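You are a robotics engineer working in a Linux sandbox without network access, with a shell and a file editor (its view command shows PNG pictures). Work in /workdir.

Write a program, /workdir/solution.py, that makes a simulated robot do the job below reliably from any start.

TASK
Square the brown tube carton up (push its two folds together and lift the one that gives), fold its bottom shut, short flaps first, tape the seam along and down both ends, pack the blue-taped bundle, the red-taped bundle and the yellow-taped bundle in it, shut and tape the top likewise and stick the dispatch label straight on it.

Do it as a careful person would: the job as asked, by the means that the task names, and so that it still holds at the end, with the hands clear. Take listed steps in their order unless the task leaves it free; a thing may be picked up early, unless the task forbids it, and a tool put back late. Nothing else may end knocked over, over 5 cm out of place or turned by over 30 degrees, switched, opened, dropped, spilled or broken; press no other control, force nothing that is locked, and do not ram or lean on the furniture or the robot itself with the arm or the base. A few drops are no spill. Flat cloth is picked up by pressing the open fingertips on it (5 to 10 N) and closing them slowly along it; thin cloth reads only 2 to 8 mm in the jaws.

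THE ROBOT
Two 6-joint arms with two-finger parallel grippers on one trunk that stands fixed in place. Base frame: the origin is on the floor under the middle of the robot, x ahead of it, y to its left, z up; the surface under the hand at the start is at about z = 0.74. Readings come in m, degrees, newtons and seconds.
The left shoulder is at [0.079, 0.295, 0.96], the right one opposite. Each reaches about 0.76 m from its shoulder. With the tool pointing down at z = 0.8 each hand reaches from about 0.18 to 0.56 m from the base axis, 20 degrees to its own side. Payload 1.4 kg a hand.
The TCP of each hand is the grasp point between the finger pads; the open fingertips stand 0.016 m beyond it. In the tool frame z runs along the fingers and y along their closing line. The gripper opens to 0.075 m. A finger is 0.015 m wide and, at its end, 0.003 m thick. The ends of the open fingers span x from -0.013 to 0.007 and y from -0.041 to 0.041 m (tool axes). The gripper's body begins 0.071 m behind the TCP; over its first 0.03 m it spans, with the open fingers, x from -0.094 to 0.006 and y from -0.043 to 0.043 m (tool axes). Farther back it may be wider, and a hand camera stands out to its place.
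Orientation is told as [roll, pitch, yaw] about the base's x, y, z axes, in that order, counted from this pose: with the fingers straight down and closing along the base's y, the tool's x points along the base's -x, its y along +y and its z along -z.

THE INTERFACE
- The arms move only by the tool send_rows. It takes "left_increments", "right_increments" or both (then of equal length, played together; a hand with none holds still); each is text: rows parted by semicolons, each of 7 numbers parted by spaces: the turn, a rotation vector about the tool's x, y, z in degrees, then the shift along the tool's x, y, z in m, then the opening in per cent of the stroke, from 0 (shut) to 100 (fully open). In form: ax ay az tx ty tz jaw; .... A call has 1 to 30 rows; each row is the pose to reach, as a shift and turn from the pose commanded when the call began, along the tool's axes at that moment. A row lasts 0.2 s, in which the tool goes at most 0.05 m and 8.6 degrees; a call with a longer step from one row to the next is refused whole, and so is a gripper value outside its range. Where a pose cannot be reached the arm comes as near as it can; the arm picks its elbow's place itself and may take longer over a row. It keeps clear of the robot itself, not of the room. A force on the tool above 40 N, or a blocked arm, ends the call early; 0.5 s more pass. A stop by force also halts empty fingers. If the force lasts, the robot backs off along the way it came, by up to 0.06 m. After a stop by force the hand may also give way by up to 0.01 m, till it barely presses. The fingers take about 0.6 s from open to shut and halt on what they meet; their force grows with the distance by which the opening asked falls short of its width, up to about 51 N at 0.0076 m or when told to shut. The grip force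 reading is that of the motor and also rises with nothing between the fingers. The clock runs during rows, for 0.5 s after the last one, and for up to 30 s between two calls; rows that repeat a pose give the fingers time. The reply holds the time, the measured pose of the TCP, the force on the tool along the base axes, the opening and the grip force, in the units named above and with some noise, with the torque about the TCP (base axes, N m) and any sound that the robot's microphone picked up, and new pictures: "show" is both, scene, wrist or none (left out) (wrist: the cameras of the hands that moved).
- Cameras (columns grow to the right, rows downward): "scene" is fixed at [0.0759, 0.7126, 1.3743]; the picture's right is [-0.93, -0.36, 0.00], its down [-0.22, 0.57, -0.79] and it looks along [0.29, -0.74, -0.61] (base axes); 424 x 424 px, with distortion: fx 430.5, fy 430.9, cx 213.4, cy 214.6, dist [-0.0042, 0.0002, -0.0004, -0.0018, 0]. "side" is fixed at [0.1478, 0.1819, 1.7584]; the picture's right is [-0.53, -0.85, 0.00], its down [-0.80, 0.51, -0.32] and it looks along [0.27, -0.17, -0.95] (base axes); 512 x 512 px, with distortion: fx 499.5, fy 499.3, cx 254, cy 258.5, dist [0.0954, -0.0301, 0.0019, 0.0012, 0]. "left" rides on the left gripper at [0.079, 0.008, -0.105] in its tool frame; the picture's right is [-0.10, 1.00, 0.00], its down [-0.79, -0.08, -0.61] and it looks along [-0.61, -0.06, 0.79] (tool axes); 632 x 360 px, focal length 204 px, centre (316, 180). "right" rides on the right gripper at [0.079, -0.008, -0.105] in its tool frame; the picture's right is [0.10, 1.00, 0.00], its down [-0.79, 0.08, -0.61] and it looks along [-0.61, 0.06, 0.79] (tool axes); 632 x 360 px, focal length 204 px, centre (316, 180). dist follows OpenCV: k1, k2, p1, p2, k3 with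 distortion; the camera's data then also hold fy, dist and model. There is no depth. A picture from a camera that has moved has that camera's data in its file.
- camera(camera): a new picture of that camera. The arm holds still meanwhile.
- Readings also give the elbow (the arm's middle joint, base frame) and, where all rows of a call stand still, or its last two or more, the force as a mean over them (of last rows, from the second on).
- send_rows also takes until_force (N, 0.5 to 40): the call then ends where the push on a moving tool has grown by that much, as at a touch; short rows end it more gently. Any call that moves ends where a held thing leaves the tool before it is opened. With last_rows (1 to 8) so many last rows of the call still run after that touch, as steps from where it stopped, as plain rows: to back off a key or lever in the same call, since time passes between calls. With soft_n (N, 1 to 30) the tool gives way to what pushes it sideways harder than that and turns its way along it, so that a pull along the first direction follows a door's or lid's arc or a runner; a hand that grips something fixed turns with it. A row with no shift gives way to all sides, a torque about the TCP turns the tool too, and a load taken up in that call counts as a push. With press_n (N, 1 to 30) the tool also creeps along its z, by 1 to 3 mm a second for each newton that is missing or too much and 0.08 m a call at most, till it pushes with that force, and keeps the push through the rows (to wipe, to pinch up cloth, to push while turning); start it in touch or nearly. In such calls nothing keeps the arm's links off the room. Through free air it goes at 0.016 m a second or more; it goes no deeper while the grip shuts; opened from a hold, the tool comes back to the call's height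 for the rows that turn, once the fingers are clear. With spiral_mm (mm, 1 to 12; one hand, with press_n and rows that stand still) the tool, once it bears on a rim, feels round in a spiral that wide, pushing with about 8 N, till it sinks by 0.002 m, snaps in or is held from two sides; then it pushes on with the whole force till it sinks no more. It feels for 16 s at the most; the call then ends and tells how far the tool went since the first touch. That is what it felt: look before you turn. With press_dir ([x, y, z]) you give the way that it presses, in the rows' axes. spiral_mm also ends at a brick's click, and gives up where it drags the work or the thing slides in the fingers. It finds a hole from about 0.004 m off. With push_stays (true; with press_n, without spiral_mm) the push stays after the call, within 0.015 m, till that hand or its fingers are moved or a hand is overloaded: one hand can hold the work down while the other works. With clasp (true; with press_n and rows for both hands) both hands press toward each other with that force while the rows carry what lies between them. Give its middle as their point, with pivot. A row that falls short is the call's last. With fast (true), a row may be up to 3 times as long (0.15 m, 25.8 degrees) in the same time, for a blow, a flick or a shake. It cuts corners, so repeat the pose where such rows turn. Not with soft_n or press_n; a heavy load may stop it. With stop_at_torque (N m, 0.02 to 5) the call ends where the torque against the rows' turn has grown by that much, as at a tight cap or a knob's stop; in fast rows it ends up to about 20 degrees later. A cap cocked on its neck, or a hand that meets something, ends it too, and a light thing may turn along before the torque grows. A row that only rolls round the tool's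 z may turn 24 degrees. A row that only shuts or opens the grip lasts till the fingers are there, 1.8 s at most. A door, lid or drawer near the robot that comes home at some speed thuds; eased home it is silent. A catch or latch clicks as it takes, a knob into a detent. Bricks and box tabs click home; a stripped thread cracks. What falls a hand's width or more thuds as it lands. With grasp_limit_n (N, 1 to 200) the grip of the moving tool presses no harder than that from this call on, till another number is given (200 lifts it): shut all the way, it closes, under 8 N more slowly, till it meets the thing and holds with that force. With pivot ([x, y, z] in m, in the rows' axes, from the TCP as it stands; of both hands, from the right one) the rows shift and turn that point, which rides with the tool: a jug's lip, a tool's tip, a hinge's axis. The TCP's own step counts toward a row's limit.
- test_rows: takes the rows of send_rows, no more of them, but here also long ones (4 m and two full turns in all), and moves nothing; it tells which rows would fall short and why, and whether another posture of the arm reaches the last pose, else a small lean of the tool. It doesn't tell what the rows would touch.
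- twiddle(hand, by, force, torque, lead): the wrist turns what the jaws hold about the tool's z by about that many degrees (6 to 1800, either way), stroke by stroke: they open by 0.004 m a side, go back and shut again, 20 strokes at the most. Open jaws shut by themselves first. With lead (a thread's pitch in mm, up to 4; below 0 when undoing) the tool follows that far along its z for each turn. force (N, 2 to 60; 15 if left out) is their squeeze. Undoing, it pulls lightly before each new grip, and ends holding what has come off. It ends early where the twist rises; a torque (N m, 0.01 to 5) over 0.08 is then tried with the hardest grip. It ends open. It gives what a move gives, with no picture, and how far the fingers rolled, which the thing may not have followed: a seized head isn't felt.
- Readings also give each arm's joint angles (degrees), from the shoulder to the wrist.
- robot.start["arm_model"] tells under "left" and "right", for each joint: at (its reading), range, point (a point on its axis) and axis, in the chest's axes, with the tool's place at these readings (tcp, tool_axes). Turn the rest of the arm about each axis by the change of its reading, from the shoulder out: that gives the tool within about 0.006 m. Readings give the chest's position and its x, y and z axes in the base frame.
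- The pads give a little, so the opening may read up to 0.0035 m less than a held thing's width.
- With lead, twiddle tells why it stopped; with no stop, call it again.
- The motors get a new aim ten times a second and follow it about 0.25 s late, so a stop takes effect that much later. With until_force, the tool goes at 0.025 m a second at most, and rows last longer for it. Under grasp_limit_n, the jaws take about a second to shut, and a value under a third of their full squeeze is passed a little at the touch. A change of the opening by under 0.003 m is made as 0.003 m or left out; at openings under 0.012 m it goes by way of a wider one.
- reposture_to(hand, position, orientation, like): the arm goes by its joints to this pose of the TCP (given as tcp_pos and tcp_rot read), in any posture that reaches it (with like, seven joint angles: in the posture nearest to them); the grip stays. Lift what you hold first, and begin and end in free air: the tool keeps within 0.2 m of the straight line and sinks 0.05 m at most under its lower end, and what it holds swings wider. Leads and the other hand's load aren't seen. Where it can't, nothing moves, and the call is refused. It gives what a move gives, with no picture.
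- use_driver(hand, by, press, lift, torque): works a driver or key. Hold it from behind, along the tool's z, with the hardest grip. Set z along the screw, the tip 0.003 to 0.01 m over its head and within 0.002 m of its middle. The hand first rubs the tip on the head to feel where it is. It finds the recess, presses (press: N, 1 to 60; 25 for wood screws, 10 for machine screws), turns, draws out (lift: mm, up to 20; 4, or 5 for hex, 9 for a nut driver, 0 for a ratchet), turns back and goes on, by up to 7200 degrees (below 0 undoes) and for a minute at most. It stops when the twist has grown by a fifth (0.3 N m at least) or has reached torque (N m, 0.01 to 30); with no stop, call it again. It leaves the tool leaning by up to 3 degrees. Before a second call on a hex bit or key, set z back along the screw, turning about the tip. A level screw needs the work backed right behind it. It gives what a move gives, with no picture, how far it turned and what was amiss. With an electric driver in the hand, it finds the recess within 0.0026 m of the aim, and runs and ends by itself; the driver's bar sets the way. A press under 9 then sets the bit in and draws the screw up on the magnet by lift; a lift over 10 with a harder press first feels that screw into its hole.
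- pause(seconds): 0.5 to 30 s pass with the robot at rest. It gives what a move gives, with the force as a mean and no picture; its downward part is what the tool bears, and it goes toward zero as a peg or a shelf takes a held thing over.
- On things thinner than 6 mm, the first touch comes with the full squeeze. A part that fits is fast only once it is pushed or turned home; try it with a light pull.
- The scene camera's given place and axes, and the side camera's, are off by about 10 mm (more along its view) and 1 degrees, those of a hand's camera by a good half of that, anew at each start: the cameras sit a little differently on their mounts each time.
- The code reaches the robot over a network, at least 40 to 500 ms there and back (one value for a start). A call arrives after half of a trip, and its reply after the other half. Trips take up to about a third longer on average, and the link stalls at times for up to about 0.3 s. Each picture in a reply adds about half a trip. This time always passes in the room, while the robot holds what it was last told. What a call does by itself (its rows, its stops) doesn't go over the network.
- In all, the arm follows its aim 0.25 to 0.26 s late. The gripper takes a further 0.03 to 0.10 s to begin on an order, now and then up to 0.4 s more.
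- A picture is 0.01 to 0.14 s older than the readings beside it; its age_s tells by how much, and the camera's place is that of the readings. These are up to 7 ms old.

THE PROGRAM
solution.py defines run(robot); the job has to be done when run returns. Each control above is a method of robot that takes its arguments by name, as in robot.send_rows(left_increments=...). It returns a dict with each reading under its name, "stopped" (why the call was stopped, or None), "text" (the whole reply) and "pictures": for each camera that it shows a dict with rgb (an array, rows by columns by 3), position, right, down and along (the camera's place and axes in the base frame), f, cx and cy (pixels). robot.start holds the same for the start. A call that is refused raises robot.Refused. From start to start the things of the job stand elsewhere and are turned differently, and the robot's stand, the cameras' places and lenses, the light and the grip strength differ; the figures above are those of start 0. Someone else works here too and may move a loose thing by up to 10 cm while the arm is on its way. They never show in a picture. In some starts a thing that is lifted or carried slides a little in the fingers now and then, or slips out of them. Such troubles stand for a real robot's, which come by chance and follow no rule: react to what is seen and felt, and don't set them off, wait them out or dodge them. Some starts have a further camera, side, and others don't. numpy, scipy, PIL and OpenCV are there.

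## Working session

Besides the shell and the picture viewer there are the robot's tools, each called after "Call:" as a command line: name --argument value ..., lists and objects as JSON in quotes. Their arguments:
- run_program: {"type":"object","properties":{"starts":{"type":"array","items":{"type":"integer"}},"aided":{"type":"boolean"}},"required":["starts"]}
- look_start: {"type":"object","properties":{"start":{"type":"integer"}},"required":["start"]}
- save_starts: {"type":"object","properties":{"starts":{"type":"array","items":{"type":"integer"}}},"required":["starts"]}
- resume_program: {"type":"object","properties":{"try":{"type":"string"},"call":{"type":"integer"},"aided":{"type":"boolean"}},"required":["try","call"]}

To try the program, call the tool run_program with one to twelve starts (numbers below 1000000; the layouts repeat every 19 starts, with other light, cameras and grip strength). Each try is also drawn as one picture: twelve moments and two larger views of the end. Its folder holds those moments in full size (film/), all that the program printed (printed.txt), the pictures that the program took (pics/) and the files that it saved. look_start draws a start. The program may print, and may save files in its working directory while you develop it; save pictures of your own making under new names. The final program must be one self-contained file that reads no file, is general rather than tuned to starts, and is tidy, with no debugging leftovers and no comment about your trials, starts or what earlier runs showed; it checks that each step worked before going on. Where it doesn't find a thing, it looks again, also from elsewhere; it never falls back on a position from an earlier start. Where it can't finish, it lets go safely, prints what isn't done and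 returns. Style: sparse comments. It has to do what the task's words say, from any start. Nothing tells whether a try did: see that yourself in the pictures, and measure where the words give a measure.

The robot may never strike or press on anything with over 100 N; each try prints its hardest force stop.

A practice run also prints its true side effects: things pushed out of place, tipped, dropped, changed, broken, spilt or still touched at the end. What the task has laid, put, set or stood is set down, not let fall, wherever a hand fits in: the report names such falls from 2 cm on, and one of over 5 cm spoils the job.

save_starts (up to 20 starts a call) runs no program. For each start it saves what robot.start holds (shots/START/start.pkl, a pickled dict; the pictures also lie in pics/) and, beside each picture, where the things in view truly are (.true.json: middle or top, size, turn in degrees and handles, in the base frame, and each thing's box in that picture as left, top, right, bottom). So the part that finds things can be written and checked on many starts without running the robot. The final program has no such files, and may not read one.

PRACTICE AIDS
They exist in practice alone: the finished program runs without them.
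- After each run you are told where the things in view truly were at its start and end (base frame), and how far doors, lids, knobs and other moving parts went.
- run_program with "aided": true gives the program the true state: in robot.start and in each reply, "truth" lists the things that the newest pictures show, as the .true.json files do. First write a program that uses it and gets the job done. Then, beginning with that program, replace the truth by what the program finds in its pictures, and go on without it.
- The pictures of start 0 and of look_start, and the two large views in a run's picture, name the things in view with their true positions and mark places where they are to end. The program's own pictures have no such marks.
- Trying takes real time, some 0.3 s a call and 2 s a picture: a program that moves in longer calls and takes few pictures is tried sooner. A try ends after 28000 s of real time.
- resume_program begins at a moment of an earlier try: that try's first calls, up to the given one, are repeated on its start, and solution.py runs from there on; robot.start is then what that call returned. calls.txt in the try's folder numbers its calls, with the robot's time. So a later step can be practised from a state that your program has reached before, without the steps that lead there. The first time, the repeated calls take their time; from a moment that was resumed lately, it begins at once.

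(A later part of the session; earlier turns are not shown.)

```bash
cd /workdir && ./rg 142_start68 318 397 200 | head -c 12000
```

```text
 318 check tape gun True (0.621 -0.180 67.7) true(0.617 -0.193 0.769 64.0)
 318 plan wielding 18 [lean=-17.6] 0.0s
 322 check tape gun True (0.621 -0.181 66.6) true(0.617 -0.193 0.769 64.0)
 323 R[612 -242 755.7] f[-0. 0.1 -0.2] r2 w52.8 
 324 R[613 -241 746.2] f[-0.1 0.1 -0.1] r3 w52.8 
 325 R[614 -240 745.3] f[0. 0.2 -0.1] r4 w21.7 
 326 R[614 -241 772.3] f[-0.8 -0.7 0.4] r5 w21.7 gun(615 -193 794 64)
 327 grip tape gun [-0.9 0.3 -1.7 0.3 3.3 0.] share 0.49 n 82 est [0.621 -0.183 0.799] true(0.615 -0.193 0.794 64.0) tilt 0
 327 LAY_TAPE t=580
 327 plan taping 31 [lean=-0.748 astride_at=0.0611 astride_swing=-3.82 astride_lean=50.9 aside_at=0.00595 aside_off=0.0203 aside_swing=21.7 aside_lean=47.3] 0.9s
 330 L[275 400 985.6] f[-0. -0.1 0.6] r0 w74.9 gun(641 -78 1079 -9)
 335 inspect True C(0.472 -0.003 158.4) c90 f[82 47 86 46] share [0.88] n 525 true(0.441 -0.087 0.871 -23.0)
 336 grip tape gun [1.1 0.8 -0.4 -0.3 -1. 0.3] share 0.73 n 127 est [0.645 -0.073 1.078] true(0.641 -0.078 1.079 -9.0) tilt 94
 337 sight_gun -0.00650096187840443 
 338 L[415 20 984.4] f[1.5 -0.6 -1.3] r2 w74.9 
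 339 L[410 22 957.8] f[1.2 -0.5 -6.2] r8 w74.9 bb62 fb62
 340 L[407 26 942.9] f[1.7 -0.8 -9.2] r8 w55.9 bb78 fb80 lb89 rb89
 341 L[406 26 932.5] f[0.9 -0.5 -10.7] r11 w44.1 bb88 fb90
 342 L[412 23 931.8] f[1.9 -1. -12.4] r11 w33.8 
 343 L[415 18 930.3] f[0.6 -0.2 -11.9] r12 w25.8 bb90
 344 L[418 17 929.3] f[-0.5 0.6 -13.7] r15 w25.8 
 345 true [-144 0 -51] h75 n[-2 0] | est [-150 5 -52] h75 | f[0.1 -0.2 -0.6] l[61 -5 7] [0.7 -0.3 -13.7] r[-4.7 -1.8 -1.2] 
 346 true [-137 2 -49] h74 n[-1 -1] | est [-142 7 -51] h74 | f[1.5 -0.3 -0.7] l[61 -5 7] [1. -0.3 -13.5] r[-3.4 -0.9 -2.4] 
 <347 heard: rip
 347 true [-135 0 -50] h75 n[-1 0] | est [-134 6 -53] h75 | f[4.8 -1.3 -2.3] l[58 -6 8] [1. -0.3 -13.6] r[-5.4 1.1 -4.5] car(438 -87 872 -23)
 348 true [-136 2 -34] h76 n[-2 0] | est [-129 9 -37] h76 | f[5.1 -0.5 -0.7] l[52 -7 9] [1.6 -0.4 -13.4] r[-3.6 1.4 -4.5] car(433 -87 874 -23)
 <349 heard: rip
 349 true [-135 2 -16] h76 n[-2 1] | est [-127 9 -18] h77 | f[4.8 -1.3 -1.1] l[51 -8 9] [1.6 -0.4 -13.4] r[-1.8 2.8 -6.7] 
 350 true [-136 3 -5] h73 n[-1 -1] | est [-148 7 -8] h73 | f[2. 0.2 -0.2] l[61 -5 7] [1.2 -0.3 -13.5] r[-4. -0.9 -4.2] car(441 -87 871 -23)
 351 L[419 15 929.9] f[0.6 -0.3 -13.2] r12 w25.8 
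 352 true [-125 1 14] h74 n[-2 0] | est [-140 5 11] h74 | f[0.7 0.5 0.1] l[60 -3 8] [-0.6 0.1 -13.1] r[1.6 1.6 -5.2] 
 353 true [-113 0 20] h75 n[-2 0] | est [-127 5 19] h75 | f[0.4 0.7 0.3] l[60 -3 8] [-0.6 0.1 -13.1] r[-3.8 -1.4 -4.9] bt4
 354 true [-100 1 25] h73 n[-2 0] | est [-113 6 23] h73 | f[0.1 -0.2 -0.6] l[60 -3 8] [-0.6 0.1 -13.1] r[-7.4 -5.1 0.] 
 355 true [-92 0 14] h73 n[-1 0] | est [-105 6 12] h74 | f[0. -0.1 -1.] l[60 -3 8] [-0.5 -0. -12.9] r[-2.4 -0.2 -3.3] 
 <356 heard: snap, rip
 356 true [-89 -1 13] h74 n[-1 1] | est [-102 5 8] h74 | f[0. -0.9 -8.6] l[60 -3 8] [-0.5 -0. -13.] r[-1.5 0.9 4.9] 
 <357 heard: rip
 357 true [-53 0 14] h72 n[-1 1] | est [-65 5 9] h72 | f[0.7 0.6 -6.7] l[60 -3 8] [-0.5 -0. -13.] r[-5.3 -3.6 5.6] 
 <358 heard: rip
 358 true [-12 2 13] h70 n[-1 1] | est [-24 8 10] h70 | f[0.4 -0.6 -7.7] l[59 -3 8] [-0.2 -0. -12.8] r[-3. -1.3 4.5] 
 359 L[400 28 965.0] f[-1.4 0.8 1.6] r1 w25.8 
 360 L[489 83 960.3] f[-0.1 -0.1 0.6] r7 w0.0 
 363 inspect True C(0.471 -0.005 158.3) c90 f[90 89 90 89] share [0.96, 0.93] n 567 true(0.441 -0.087 0.871 -23.0)
 364 true [-11 1 13] h71 n[-2 1] | est [-18 6 9] h71 | f[-0.2 -0.6 -8.3] l[22 -94 38] [-0. 0.2 0.4] r[1.7 1.4 1.5] 
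 <365 heard: rip
 365 true [24 1 13] h60 n[-1 1] | est [21 5 9] h61 | f[0. -0.2 -8.] l[22 -94 38] [-0.1 0.2 0.4] r[-2.5 -0.7 3.7] 
 <366 heard: rip, rip
 366 true [65 4 14] h48 n[0 1] | est [59 8 11] h48 | f[-0.4 -0.5 -7.7] l[22 -94 39] [-0. 0.2 0.3] r[-0.2 -0.4 3.] 
 <367 heard: rip
 367 true [87 0 13] h38 n[0 0] | est [91 8 11] h38 | f[-0.2 -0.3 -7.6] l[14 -97 39] [-0.1 0.2 0.3] r[-0.4 0.1 4.2] car(433 -87 874 -23)
 368 L[483 6 932.4] f[-0.7 0.6 -6.7] r7 w0.0 car(441 -87 871 -23)
 369 L[475 7 928.8] f[-1.3 0.2 -15.2] r17 w0.0 
 <370 heard: rip
 370 true [107 1 17] h34 n[0 0] | est [103 5 15] h35 | f[0.5 0.1 -7.2] l[6 -18 10] [1.4 0.3 -15.1] r[-0.1 0.1 2.9] 
 371 true [115 -1 18] h34 n[-1 0] | est [108 4 17] h35 | f[1.2 1.3 -0.3] l[6 -18 10] [1.2 0.3 -15.2] r[1. -2.1 -6.5] 
 372 true [142 -2 18] h32 n[-2 -1] | est [136 3 18] h32 | f[-0.6 0.2 -0.2] l[6 -18 10] [1.3 0.3 -15.2] r[-1.1 3.3 -4.3] 
 373 true [152 -1 7] h30 n[-1 -1] | est [145 4 7] h30 | f[0.2 0.8 0.4] l[6 -18 10] [1.3 0.3 -15.2] r[0. -0.3 -3.5] 
 374 true [151 1 -9] h30 n[-1 -1] | est [145 5 -9] h30 | f[0.4 1. 0.3] l[6 -18 10] [1.3 0.3 -15.2] r[-1.8 4.5 -3.4] 
 375 true [137 4 -6] h29 n[0 0] | est [129 8 -6] h29 | f[-1.3 -0.5 -0.8] l[6 -18 10] [1.3 0.3 -15.1] r[1.5 -1.7 -6.3] 
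 <376 heard: rip
 376 true [134 4 -8] h28 n[1 0] | est [124 9 -8] h28 | f[-5.4 -0.4 -0.7] l[6 -18 10] [1.3 0.2 -15.1] r[5.3 0.5 -4.6] 
 <377 heard: rip
 377 true [134 1 -20] h29 n[1 0] | est [125 6 -18] h28 | f[-5.7 -0.8 -0.8] l[6 -18 10] [1.3 0.2 -15.1] r[4.9 0.5 -2.5] 
 <378 heard: rip
 378 true [134 1 -50] h29 n[1 0] | est [125 5 -50] h29 | f[-5.7 -0.6 -1.] l[6 -18 10] [1.3 0.2 -15.2] r[5.3 0.2 -1.] 
 379 true [134 -2 -53] h43 n[1 -1] | est [124 4 -51] h43 | f[-4.6 -0.2 -1.2] l[6 -18 10] [1.1 0.3 -15.4] r[4.3 -0.4 -8.6] 
 <380 heard: snap
 380 true [136 -2 -51] h51 n[0 -1] | est [125 3 -50] h51 | f[-4.4 0. -0.9] l[6 -18 10] [1.1 0.3 -15.4] r[5.7 -0.8 -4.9] 
 381 true [143 -4 -53] h52 n[-2 -1] | est [137 -1 -52] h52 | f[0.5 1.2 0.2] l[6 -18 10] [1.1 0.3 -15.3] r[-0.4 -0.8 -3.2] 
 382 true [179 1 -45] h57 n[-1 -1] | est [172 5 -45] h57 | f[0.6 1.6 0.8] l[6 -18 10] [1.1 0.3 -15.4] r[-1.6 3.3 -7.3] 
 383 L[473 18 970.9] f[0.4 0.4 -0.4] r8 w0.0 
 387 R[615 -239 755.8] f[0.2 0.2 -0.9] r10 w21.7 gun(616 -191 775 65)
 388 R[617 -240 749.8] f[-0.5 -0.2 -0.4] r3 w21.7 gun(618 -191 772 65)
 389 R[613 -242 745.7] f[-0.2 -0.1 0.1] r1 w52.8 gun(619 -192 769 65)
 390 R[613 -240 803.3] f[-0.3 -0.4 0.9] r2 w52.8 
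 393 check tape gun True (0.622 -0.180 67.4) true(0.619 -0.192 0.769 65.0)
 396 inspect True C(0.471 -0.004 158.0) c90 f[91 88 91 89] share [0.72] n 508 true(0.441 -0.087 0.871 -23.0)
 396 taped False 
 396 TROUBLE in lay_tape: the tape does not run along the seam and down both ends
 396 FREE_HANDS t=697
```

```bash
cd /workdir && cat src/60_looking.py | sed -n 60,232p; sed -n 88,138p src/50_things.py
```

```text
    def peer(self, hand, target, bearing=None, slope=(35, 60, 89), distance=(0.2, 0.27, 0.5), avoid=()):
        """Takes the hand where its camera sees the target well."""
        here, other = self.aimed_joints(hand), self.stance(OTHER[hand])
        ahead = heading(target - ROOT[hand])

        def score(c):
            arm = self.stance(hand, self.eye_pose(hand, target, c.bearing, c.slope, c.distance, c.roll), self.jaw[hand], self.held[hand])
            room = np.minimum(self.ease(arm, beside=other, avoid=[TABLE_TOP, *self.boxes.get("carton", ()), *avoid]), 45)
            return [room - 0.004 * norm((arm.q - here) * SWEEP)]

        c = search(score, 35, bearing=bearing or (ahead - 120, ahead, ahead + 120, 1), slope=slope, distance=distance, roll=(-180, 0, 180, 0))
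        return c.ease > 6 and self.reach(hand, self.eye_pose(hand, target, c.bearing, c.slope, c.distance, c.roll))

    def note(self, thing, values):
        self.at[thing.name] = spot(*values[:3])
        self.boxes[thing.name] = thing.boxes(self.at[thing.name])

    def spy(self, thing, views, near=None):
        """The thing's place on the table as these views show it, or None."""
        allowed = self.footing > -0.03 if near is None else norm((PLAN - near)[..., :2]) < 0.16
        for box in self.boxes.get(GUN.name, ()) if thing is not GUN else ():
            allowed = allowed & (box.distance(PLAN + UP * (TABLE + 0.02)) > 0.09)
        values, score = find(views, thing.probes, thing.yaws, allowed)
        fit = adjust(lambda v: thing.shapes(spot(*v)), values, (0.02, 0.02, 6), views, (8, 4, 3))
        if score > thing.least * (0.6 if fit.share > 0.65 and fit.matched > 60 else 1):
            return fit.values if fit.matched > 12 else values
        return None

    def sweep(self, screens=()):
        """Views of the table all round, from close to the robot."""
        for bearing in (0, 40, -40):
            for hand in HANDS:
                target = ROOT[hand] * vec(1, 0.7, 0) + vec(0.45 * cos(bearing), 0.45 * sin(bearing), TABLE)
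                if self.peer(hand, target, slope=(35, 50, 80), distance=(0.3, 0.45, 0.6), avoid=NEAR_ZONE):
                    yield self.shoot(hand, *self.fixed, screens=screens)

    # ------------------------------------------------------------ calibration

    def telling_poses(self, hand, target, count):
        """Postures that look at the target and differ enough to tell each joint's offset from the camera's own."""
        rng = np.random.default_rng(2)
        draws = rng.uniform((-180, 40, 0.22, -180), (180, 88, 0.5, 180), (12000, 4))
        arm = self.stance(hand, self.eye_pose(hand, target, *draws.T), self.jaw[hand])
        q = arm.q[self.ease(arm, beside=self.stance(OTHER[hand]), avoid=NEAR_ZONE) > 15]
        tool, points, axes = forward(hand, q)
        eye = tool @ self.mount[hand]
        shifts = np.radians(np.cross(axes, eye.p[:, None] - points)) @ eye.R / 0.002
        effects = np.concatenate([shifts, axes @ eye.R / 0.4], -1) * OFFSET_SPREAD[:, None]
        effects = np.concatenate([effects, np.tile(np.diag(MOUNT_SPREAD / vec(*[0.002] * 3, *[0.4] * 3)), (len(q), 1, 1))], 1)
        known, chosen = np.eye(12), []
        for _ in range(min(count, len(q))):
            best = np.linalg.slogdet(known + effects @ flip(effects))[1].argmax()
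            known = known + effects[best] @ effects[best].T
            chosen.append(q[best])
        here = self.aimed_joints(hand)
        while chosen:
            here = chosen.pop(np.argmin([norm((q - here) * SWEEP) for q in chosen]))
            yield tool_at(hand, here)

    def tune(self, views, things, reaches):
        """Fits the joints' offsets, the cameras' places and the things' places to the views, all at once."""
        places = np.ravel([(*self.at[thing.name].p[:2], self.at[thing.name].yaw) for thing in things])
        begun = np.concatenate([*self.offset.values(), *self.fix.values(), places])
        spread = np.concatenate([OFFSET_SPREAD] * 2 + [MOUNT_SPREAD if camera in HANDS else STAND_SPREAD for camera in self.cameras]
                                + [(0.03, 0.03, 6)] * len(things))
        count = 12 + 6 * len(self.cameras)
        joints = [self.true_joints(v.camera, v.readings[v.camera]) - self.offset[v.camera] if v.mount else None for v in views]

        def cameras(values):
            parts = values[:count].reshape(-1, 6)
            offset, fix = dict(zip(HANDS, parts)), {camera: nudge(part) for camera, part in zip(self.cameras, parts[2:])}
            return [(tool_at(v.camera, q + offset[v.camera]) @ v.mount if v.mount else v.given) @ fix[v.camera] for v, q in zip(views, joints)]

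        def model(values):
            return [shape for thing, place in zip(things, values[count:].reshape(-1, 3)) for shape in thing.shapes(spot(*place))]

        fit = adjust(model, begun, spread, views, reaches, cameras, usual=np.append(np.zeros(count), places))
        parts = fit.values[:count].reshape(-1, 6)
        self.offset, self.fix = dict(zip(HANDS, parts)), dict(zip(self.cameras, parts[2:]))
        for thing, place in zip(things, fit.values[count:].reshape(-1, 3)):
            self.note(thing, place)
        for view in views:
            self.develop(view)
        return fit

    def balance(self, views):
        """Scales each camera's colours so that the carton has its usual colour."""
        points = self.at["carton"] @ vec(*np.meshgrid(np.linspace(-0.08, 0.24, 9), np.linspace(-0.09, 0.09, 6)), 0.009)
        for camera in self.cameras:
            colours = np.vstack([np.zeros((0, 3))] + [pick(v.raw, v.project(points))[v.sees(points)] for v in views if v.camera == camera])
            if len(colours) > 15:
                self.gain[camera] = CARD_COLOUR / np.median(colours, 0)
        for view in views:
            self.develop(view)

    def calibrate(self):
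        """The flat carton serves as the target: its outline from many postures tells where the hands truly are."""
        views, sweep = self.first_views, self.sweep()
        for _ in range(4):
            place, score = find(views, FLAT.probes, FLAT.yaws)
            while score < 0.3:
                views = next(sweep, None)
                if views is None:
                    raise Trouble("the carton is nowhere to be seen")
                place, score = find(views, FLAT.probes, FLAT.yaws)
            self.note(FLAT, place)
            views = []
            for hand in HANDS:
                self.go(OTHER[hand], REST[OTHER[hand]])
                views += self.shoot(*self.fixed)
                for pose in self.telling_poses(hand, self.at["carton"] @ vec(0.08, 0, 0), 9):
                    if self.reach(hand, pose):
                        views += self.shoot(hand)
            views += self.shoot(*self.fixed)
            self.note(FLAT, find(views, FLAT.probes, FLAT.yaws)[0])
            self.tune(views, [FLAT], (32, 20, 10))
            self.balance(views)
            fit = self.tune(views, [FLAT], (10, 5, 3))
            if (fit.shares > 0.5).mean() > 0.85:
                return views
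            views = views[-6:]
        raise Trouble("the cameras' pictures of the carton do not agree")

    def map_table(self, views):
        """The table reaches as far as the colour round the carton does, and a green bench may go on from it."""
        hue = lambda r, g, b, s: vec(r - b, 2 * g - r - b) / s[..., None]
        cells = PLAN + UP * TABLE
        away = self.boxes["carton"][0].distance(cells.reshape(-1, 3)).reshape(PLAN.shape[:2])
        near = cells[(away > 0.015) & (away < 0.05)][None]
        colours = np.vstack([pick(v.raw, v.project(near))[v.sees(near)] * v.gain for v in views])
        usual = np.median(hue(*colours.T, colours.sum(1) + 30), 0)
        alike = evidence(views, lambda *rgbs: (0.045 - norm(hue(*rgbs) - usual)) / 0.015, cells) > 0.3
        parts = cv2.connectedComponents(cv2.morphologyEx(np.uint8(alike | (away < 0.02)), cv2.MORPH_OPEN, np.ones((4, 4))))[1]
        top = cells[parts == parts.flat[away.argmin()]]
        yaws = np.arange(-45, 45, 0.5) + wrap(self.at["carton"].yaw + 90)
        bounds = np.array([np.percentile(top @ rz(yaw), (0.1, 99.9), axis=0) for yaw in yaws])
        best = np.prod(np.diff(bounds, axis=1)[:, 0, :2], 1).argmin()
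        self.table = Box(Pose(R=rz(yaws[best])), bounds[best, 0] - UP, bounds[best, 1] + UP)
        surface = (self.table.distance(cells) < 0.01) | (evidence(views, "green", cells) > 0.3)
        surface = cv2.morphologyEx(np.uint8(surface), cv2.MORPH_CLOSE, np.ones((4, 4)))
        self.footing = CELL * (cv2.distanceTransform(surface, cv2.DIST_L2, 3) - cv2.distanceTransform(1 - surface, cv2.DIST_L2, 3))

    def map_walls(self):
        """Walls may stand along the table's remote sides, and may look much like it: no more room is counted on than the things need."""
        self.boxes["walls"] = []
        for k in range(4):
            side = self.table.pose.turned(rz(90 * k)).along(self.table.half[k % 2])
            if max((side.inv() @ root)[0] for root in ROOT.values()) < -0.25:
                outermost = max((side.inv() @ at.p)[0] for at in self.at.values())
                self.boxes["walls"].append(Box(side, (min(-0.02, outermost + 0.21), -2, -1), (1, 2, 1)))

    def survey(self):
        self.boxes["near zone"] = NEAR_ZONE
        views, sweep = self.calibrate(), self.sweep()
        things = [GUN, *BUNDLES, LABEL, LEAFLET]
        while True:
            self.map_table(views)
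            for thing in things:
                place = None if thing.name in self.at else self.spy(thing, views)
                if place is not None:
                    self.note(thing, place)
            missing = [thing.name for thing in things if thing.name not in self.at]
            more = next(sweep, None) if missing else None
            if more is None:
                break
            views += more
        if set(missing) - {"leaflet"}:
            raise Trouble("not found: " + ", ".join(missing))
        self.tune(views, [FLAT, GUN, LABEL], (5, 3))
        self.go("left", REST["left"])
        self.map_table(views + self.shoot("left"))
        self.map_walls()
        del self.boxes["near zone"]
    boxes=lambda at: [Box(at, (-0.124, -0.131, 0), (0.284, 0.131, 0.013))])

BAND, BUNDLE_HALF = 0.062, vec(0.11, 0.019, 0.0175)


def bundle(colour):
    return SimpleNamespace(
        name=colour + " bundle", colour=colour, in_shade="navy" if colour == "blue" else colour, yaws=np.arange(-90, 90, 5), least=0.45, share=0.25,
        hand="left", jaw=80, squeeze=40, leeway=0.006, widths=(0.029, 0.047), weight=4.0,
        balls=np.array([(x, 0, BUNDLE_HALF[2], 0.02) for x in np.linspace(-0.095, 0.095, 7)]),
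        probes=row(colour, 0.025, (-BAND - 0.005, -BAND + 0.005, BAND - 0.005, BAND + 0.005), (-0.006, 0.006))
        + row(colour, 0.025, (-0.1, -0.02, 0.02, 0.1), 0, -1),
        shapes=lambda at: [(colour, [drum(at @ Pose((x, 0, 0.017), ry(90)), 0.019, -0.012, 0.012, 12) for x in (-BAND, BAND)])],
        boxes=lambda at: [Box(at.along(z=BUNDLE_HALF[2]), -BUNDLE_HALF, BUNDLE_HALF)])


BUNDLES = [bundle(colour) for colour in ("blue", "red", "yellow")]

# The tape gun lies on its side, its nose toward +x.
ROLL, ROLLER, GUN_MIDDLE = vec(0.034, 0.01, 0), vec(0.142, -0.05, 0), 0.029
GUN = SimpleNamespace(
    name="tape gun", yaws=np.arange(-180, 180, 5), least=0.34, share=0.42,
    hand="right", jaw=70, squeeze=200, leeway=0.009, widths=(0.017, 0.026), weight=4.9,
    balls=np.array([(x, -0.017, GUN_MIDDLE, 0.02) for x in (-0.138, -0.105)] + [(0.1, -0.025, GUN_MIDDLE, 0.031), (0.14, -0.043, GUN_MIDDLE, 0.028)]
                   + [(0.028 + 0.03 * cos(a), 0.007 + 0.03 * sin(a), GUN_MIDDLE, 0.03) for a in range(0, 360, 72)]),
    probes=ring("orange", 0.053, *ROLL[:2], 0.045, 8) + ring("navy", 0.053, *ROLL[:2], 0.024, 4)
    + row("navy", 0.035, np.linspace(-0.14, -0.05, 6), -0.017) + row("navy", 0.035, (-0.12, -0.07), (-0.055, 0.02), -1),
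    shapes=lambda at: [("orange", [drum(at.along(*ROLL), 0.053, 0.004, 0.052)]),
                       ("navy", [drum(at.along(*ROLL), 0.036, 0.051, 0.052)]),
                       ("navy", [slab(at, (-0.1535, -0.027, 0.014), (-0.028, -0.007, 0.044))])],
    boxes=lambda at: [Box(at, (-0.155, -0.03, 0), (-0.03, -0.004, 0.048)), Box(at, (-0.035, -0.055, 0), (0.09, 0.064, 0.058)),
                      Box(at, (0.09, -0.063, 0), (0.157, -0.01, 0.056))])

# The label lies on its feeder and overhangs it toward -x.
LABEL_HALF, LABEL_HEIGHT = (0.057, 0.038), 0.0752
LABEL = SimpleNamespace(
    name="label", yaws=np.arange(-60, 91, 5), least=0.35, share=0.55,
    probes=row("white", LABEL_HEIGHT, (-0.048, -0.015, 0.015, 0.048), (-0.03, 0.03))
    + row("white", LABEL_HEIGHT, (-0.04, 0, 0.04), (-0.05, 0.05), -1) + row("white", LABEL_HEIGHT, (-0.07, 0.07), (-0.02, 0.02), -1),
    shapes=lambda at: [("white", [slab(at, (-LABEL_HALF[0], -LABEL_HALF[1], LABEL_HEIGHT), (*LABEL_HALF, LABEL_HEIGHT + 0.0001))])],
    boxes=lambda at: [Box(at, (-0.036, -0.06, 0), (0.086, 0.06, 0.076)), Box(at, (-0.057, -0.038, 0.072), (0, 0.038, 0.078))])

# The leaflet leans back toward +x from the middle of its foot.
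LEANING = 27.0
LEAFLET = SimpleNamespace(
    name="leaflet", yaws=np.arange(-30, 76, 3), least=0.3,
    probes=[probe for z in (0.02, 0.12, 0.24) for x in [z * sin(LEANING) / cos(LEANING)] for probe in
            row("white", z, x, np.linspace(-0.195, 0.195, 7)) + row("white", z, x, (-0.235, 0.235), -1)]
    + row("white", 0.02, -0.035, np.linspace(-0.195, 0.195, 7), -1),
    shapes=lambda at: [("white", [slab(at.turned(ry(LEANING)), (0, -0.21, 0), (0.0001, 0.21, 0.297))])],
    boxes=lambda at: [Box(at.turned(ry(LEANING)), (0, -0.21, -0.05), (0.25, 0.21, 0.297))])
```

View /workdir/runs/142_start59/o_0092.jpg

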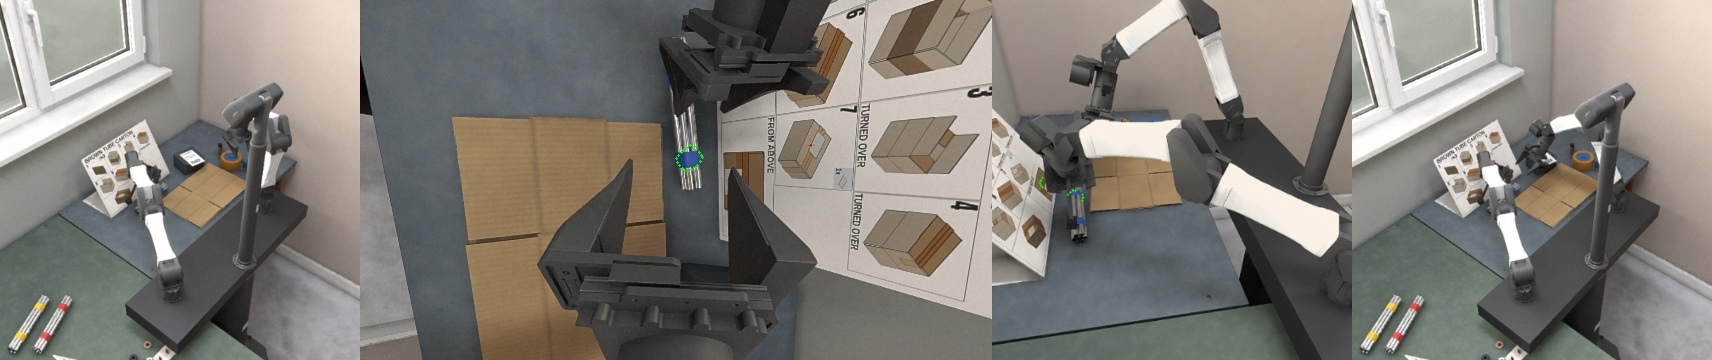

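```bash
cd /workdir && sed -n '/^def evidence/,$p' src/40_sight.py; sed -n 1,58p src/60_looking.py
```

```text
def evidence(views, colour, points):
    """For an array of points, from -1 to 1: how surely the cameras see that colour there."""
    total = weights = 0
    for view in views:
        rays = points - view.pose.p
        weight = view.sees(points) * np.abs(rays[..., 2]) / norm(rays) ** 3
        total = total + weight * (2 * pick(view.tint(colour), view.project(points)) - 1)
        weights = weights + weight
    return total / (weights + 0.05)


CELL = 0.005
PLAN = vec(*np.meshgrid(np.arange(0, 1.0, CELL), np.arange(-0.85, 0.85, CELL), indexing="ij"), 0)


def find(views, probes, yaws, allowed=True):
    """The place on the table, and its score, where some probes (colour, x, y, z, weight) fit best."""
    pad, (rows, columns) = 80, PLAN.shape[:2]
    maps = {key: np.pad(np.float32(evidence(views, key[0], PLAN + UP * (TABLE + key[1]))), pad)
            for key in {(colour, z) for colour, _, _, z, _ in probes}}
    best = (-np.inf, None)
    for yaw in yaws:
        total = np.where(allowed, np.zeros((rows, columns), np.float32), -np.inf)
        for colour, x, y, z, weight in probes:
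            i, j = np.round(rz(yaw)[:2, :2] @ (x, y) / CELL).astype(int) + pad
            total += weight * maps[colour, z][i:i + rows, j:j + columns]
        total = cv2.blur(np.maximum(total, -1000), (3, 3))
        if total.max() > best[0]:
            best = total.max(), (*PLAN[np.unravel_index(total.argmax(), total.shape)][:2], yaw)
    return np.array(best[1]), best[0] / sum(abs(probe[4]) for probe in probes)


def outline(view, solids, step=4.0):
    """Points on the outline of some convex solids: two corners, the share between them, and the outward normal."""
    first, found = 0, []
    for solid in solids:
        spots, ahead = view.project(solid), np.flatnonzero(view.depth(solid) > 0.012)
        if len(ahead) > 2:
            hull = ahead[cv2.convexHull(np.float32(spots[ahead]), returnPoints=False).ravel()]
            for i, j in zip(hull, np.roll(hull, -1)):
                along = spots[j] - spots[i]
                length = math.hypot(*along)
                count = min(int(length / step + 0.6), 100)
                found += [(first + i, first + j, (k + 0.5) / count, along[1] / length, -along[0] / length) for k in range(count)]
        first += len(solid)
    found = np.array(found).reshape(-1, 5)
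    if not len(found):
        return found
    points = between(np.vstack(solids), found)
    covered = pick(view.paint(solids), (view.project(points) + 2.5 * found[:, 3:])[None])[0] > 0
    return found[view.sees(points) & ~covered]


def between(corners, samples):
    a, b = corners[samples[:, 0].astype(int)], corners[samples[:, 1].astype(int)]
    return a + samples[:, 2:3] * (b - a)


def seek(view, colour, spots, normals, reach):
    """How far along each normal the colour ends, and how clearly."""
    t = np.arange(-reach - 3, reach + 3.01, 0.5)
    profile = pick(view.tint(colour), spots[:, None] + t[:, None] * normals[:, None], np.nan)
    side = 6 if reach > 5 else 4
    step = np.nan_to_num(cv2.filter2D(profile, -1, np.float32([[1] * side + [0] + [-1] * side]) / side)[:, 6:-6])
    best = (step * (1 - 0.3 * (t[6:-6] / reach) ** 2)).argmax(1)
    shift, clear = t[6:-6][best], step[np.arange(len(best)), best]
    t = np.arange(-2.5, 2.51, 0.5)
    colours = pick(view.raw, spots[:, None] + (shift[:, None] + t)[..., None] * normals[:, None]) * view.gain
    inner, outer = colours[:, :2].mean(1), colours[:, -2:].mean(1)
    share = np.einsum("ntc,nc->nt", colours - outer[:, None], inner - outer) / (((inner - outer) ** 2).sum(1)[:, None] + 1)
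    return shift + 0.5 * (np.clip(share, 0, 1).sum(1) - len(t) / 2), clear


def adjust(model, start, spread, views, reaches=(16, 8, 4, 3), cameras=None, usual=None, finest=0.0):
    """Fits a model's outlines to pictures. model(values) gives (colour, solids) pairs, cameras(values) the views' poses.

    Misses count in pixels, but close to a camera in no finer steps than the finest length."""
    spread = np.array(spread, float)
    start, x = (np.array(start, float), np.zeros(len(start))) if usual is None else (usual, (start - usual) / spread)
    poses_at = lambda x: cameras(start + x * spread) if cameras else [view.pose for view in views]
    for reach in reaches:
        marks, tried = [], np.zeros(len(views))
        shapes = model(start + x * spread)
        for k, (view, pose) in enumerate(zip(views, poses_at(x))):
            view.pose = pose
            for n, (colour, solids) in enumerate(shapes):
                samples = outline(view, solids)
                if len(samples):
                    points = between(np.vstack(solids), samples)
                    spots, grain = view.project(points), np.maximum(1, finest * view.focal[0] / view.depth(points))[:, None]
                    shift, clear = seek(view, colour, spots, samples[:, 3:] * grain, reach)
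                    samples[:, 3:] /= grain
                    marks.append((k, n, samples[clear > 0.4], ((spots * samples[:, 3:]).sum(1) + shift)[clear > 0.4]))
                    tried[k] += len(samples)

        def misses(x):
            corners, poses = [np.vstack(solids) for _, solids in model(start + x * spread)], poses_at(x)
            return np.concatenate([np.zeros(0)] + [(views[k].project(between(corners[n], samples), poses[k]) * samples[:, 3:]).sum(1)
                                                   - edge for k, n, samples, edge in marks])

        miss = misses(x)
        slope = np.column_stack([(misses(x + d) - miss) / 0.001 for d in 0.001 * np.eye(len(x))])
        change = np.zeros(len(x))
        for scale in np.geomspace(reach, max(reach / 6, 1.0), 8):
            weight = 1 / (1 + ((miss + slope @ change) / scale) ** 2) ** 2 / (3 * scale) ** 2
            normal = slope.T @ (slope * weight[:, None]) + np.eye(len(x))
            change = -np.linalg.solve(normal, slope.T @ (weight * miss) + x)
        x = x + change
    owners = np.array([k for k, _, samples, _ in marks for _ in samples], int)
    matched = np.bincount(owners[np.abs(misses(x)) < 2.5], minlength=len(views))
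    return SimpleNamespace(values=start + x * spread, doubt=np.sqrt(np.diag(np.linalg.inv(normal))) * spread,
                           matched=matched.sum(), share=matched.sum() / max(tried.sum(), 1), shares=(matched + 3) / (tried + 4))


def overlap(views, colour, solids):
    """How much more of a model's silhouette lies on its colour than off it."""
    total = 0.0
    for view in views:
        shown = view.front > norm(np.vstack(solids).mean(0) - view.pose.p)
        total += ((2 * view.tint(colour)[1::4, 1::4][:len(shown), :shown.shape[1]] - 1) * shown * view.paint(solids, 4)).sum()
    return total


# ---------------------------------------------------------------- looking

REST = {"left": Pose((0.27, 0.4, 1.0), aim(15, 10)), "right": Pose((0.27, -0.4, 1.0), aim(-15, 10))}
LOW_DOWN = Box(Pose(), (-1, -1, 0), (2, 1, 0.86))
NEAR_ZONE = [LOW_DOWN, Box(Pose(), (0.49, -1, 0), (2, 1, 2)), Box(Pose(), (-1, 0.5, 0), (2, 1, 2)), Box(Pose(), (-1, -1, 0), (2, -0.56, 2))]
OFFSET_SPREAD = vec(1, 1, 1, 3, 3, 3)
MOUNT_SPREAD, STAND_SPREAD = vec(0.004, 0.004, 0.004, 0.6, 0.6, 0.6), vec(0.008, 0.008, 0.015, 1, 1, 1)


class Eyes(Arms):
    def __init__(self, robot):
        super().__init__(robot)
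        self.cameras = list(robot.start["pictures"])
        self.fixed = [camera for camera in self.cameras if camera not in HANDS]
        self.fix = {camera: np.zeros(6) for camera in self.cameras}
        self.gain = {camera: np.ones(3) for camera in self.cameras}
        self.first_views = [self.view(camera, picture) for camera, picture in robot.start["pictures"].items()]
        self.mount = {view.camera: view.mount for view in self.first_views}
        self.at = {}

    def view(self, camera, picture, screens=()):
        view = View(camera, picture, {hand: self.reading(hand) for hand in HANDS}, {hand: self.width(hand) for hand in HANDS})
        return self.develop(view, screens)

    def develop(self, view, screens=()):
        balls, solids = [], []
        view.pose = view.given @ nudge(self.fix[view.camera])
        for hand in HANDS:
            q = self.true_joints(hand, view.readings[hand])
            arm = Stance(hand, q, 100 * view.widths[hand] / STROKE, self.held[hand])
            balls.append(np.column_stack([arm.centres, arm.radii])[GRIPPER if hand == view.camera else 0:])
            if hand == view.camera:
                view.pose = tool_at(hand, q) @ view.mount @ nudge(self.fix[hand])
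                solids = [view.pose @ (view.mount.inv() @ solid) for solid in gripper_solids(view.widths[hand])]
        view.develop(self.gain[view.camera], np.vstack(balls), [*TRUNK, *screens], solids)
        return view

    def shoot(self, *cameras, screens=()):
        views = []
        for camera in cameras:
            reply = self.robot.camera(camera=camera)
            self.reply = {**self.reply, **reply}
            views.append(self.view(camera, reply["pictures"][camera], screens))
        return views

    def eye_pose(self, hand, target, bearing, slope, distance, roll, above=17.0):
        """The tool's pose from which its camera sees the target clear of the fingers."""
        R = aim(bearing, 90 - slope, roll + 90) @ rx(-above)
        return Pose(target, R).along(0, distance * sin(above), -distance * cos(above)) @ self.mount[hand].inv()

    def reach(self, hand, pose):
        try:
            self.go(hand, pose)
        except Trouble:
            return False
        return True
```

```bash
cd /workdir && ./rg 142_start60 760 780 230 | head -14;  ./rg 142_start66 101 121 200 '^ *[0-9]* [LR]\[' | head -14; grep -h -m1 "out of reach, app" runs/142_start66/log.txt
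```

```text
 760 R[587 -169 749.0] f[0. 0.3 -1.2] r10 w21.8 gun(594 -100 772 74)
 761 R[586 -171 744.5] f[0.6 0.8 -1.7] r4 w21.8 gun(594 -101 769 74)
 762 R[586 -171 742.3] f[0.8 0.8 -1.9] r1 w52.5 
 763 R[587 -171 801.0] f[-0.7 -0.3 1.9] r13 w52.9 
 766 check tape gun True (0.589 -0.106 73.9) true(0.594 -0.101 0.769 74.0)
 769 inspect True C(0.420 0.091 161.0) c89 f[90 91 90 90] share [0.74] n 436 true(0.400 0.015 0.871 -19.0)
 769 taped True 
 769 taped True 
 769 == turn_over
 769 plan toppling -35 [swing=50 left_lean=50 camera=-0.498 right_lean=55] 0.3s
 769 plan grasping 56 [facing=-0.427 lean=11.7 along=0.00025 bend=15.1 slant=0.00882] 0.1s
 769 spot (0.468 0.100 175.1) -12 7.2s
 769 SLIDE (0.468 0.100 175.1) t=1409
 769 plan sliding -12 [left_along=-0.000176 left_yaw=-51.3 left_lean=15.5 right_along=0.0334 right_yaw=25.1 right_lean=35.4] 0.4s
 101 check blue bundle True (0.393 0.497 -21.8) true(0.397 0.498 0.758 -111.0)
 101 == square_up
 101 OPEN_UP t=148
 101 plan squaring -28 [left_tilt=-23.2 left_camera=-0.0241 right_tilt=0.0803 right_camera=0.57 lean=30] 0.5s
 101 plan cracking -43 [end=-1 pin_at=-0.0221 pin_turn=-7.44 pin_tilt=9.36 camera=0.894 swing=-0.0836 lean=44] 0.9s
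 101 plan grasping 5 [facing=-0.986 lean=19.3 along=0.038 bend=20.7 slant=-0.0188] 0.1s
 101 spot (0.465 -0.004 -97.8) 12 12.9s
 101 SLIDE (0.465 -0.004 -97.8) t=148
 101 plan sliding 35 [left_along=0.00532 left_yaw=-53.7 left_lean=14.8 right_along=-0.000184 right_yaw=73.5 right_lean=16.4] 0.6s
 109 inspect True L(0.244 -0.205 -90.3) c2 f[0 0 0 0] share [0.99] n 383 true(0.253 -0.202 0.742 -90.0)
 <110 left hand out of reach, approached as far as the arm can: row 8 (row 8: the arm would meet the robot's body; short by 0.007 m and 
 110 TROUBLE in move: a move was cut short (out of reach)
 110 FREE_HANDS t=177
 120 locate None L(0.243 -0.206 -90.3) c2 f[1 0 0 0] share [1.0, 0.36, 0.51, 1.0, 1.0] n 421 true(0.253 -0.202 0.742 -90.0)
   <110 send_rows> left hand out of reach, approached as far as the arm can: row 8 (row 8: the arm would meet the robot's body; short by 0.007 m and 
```

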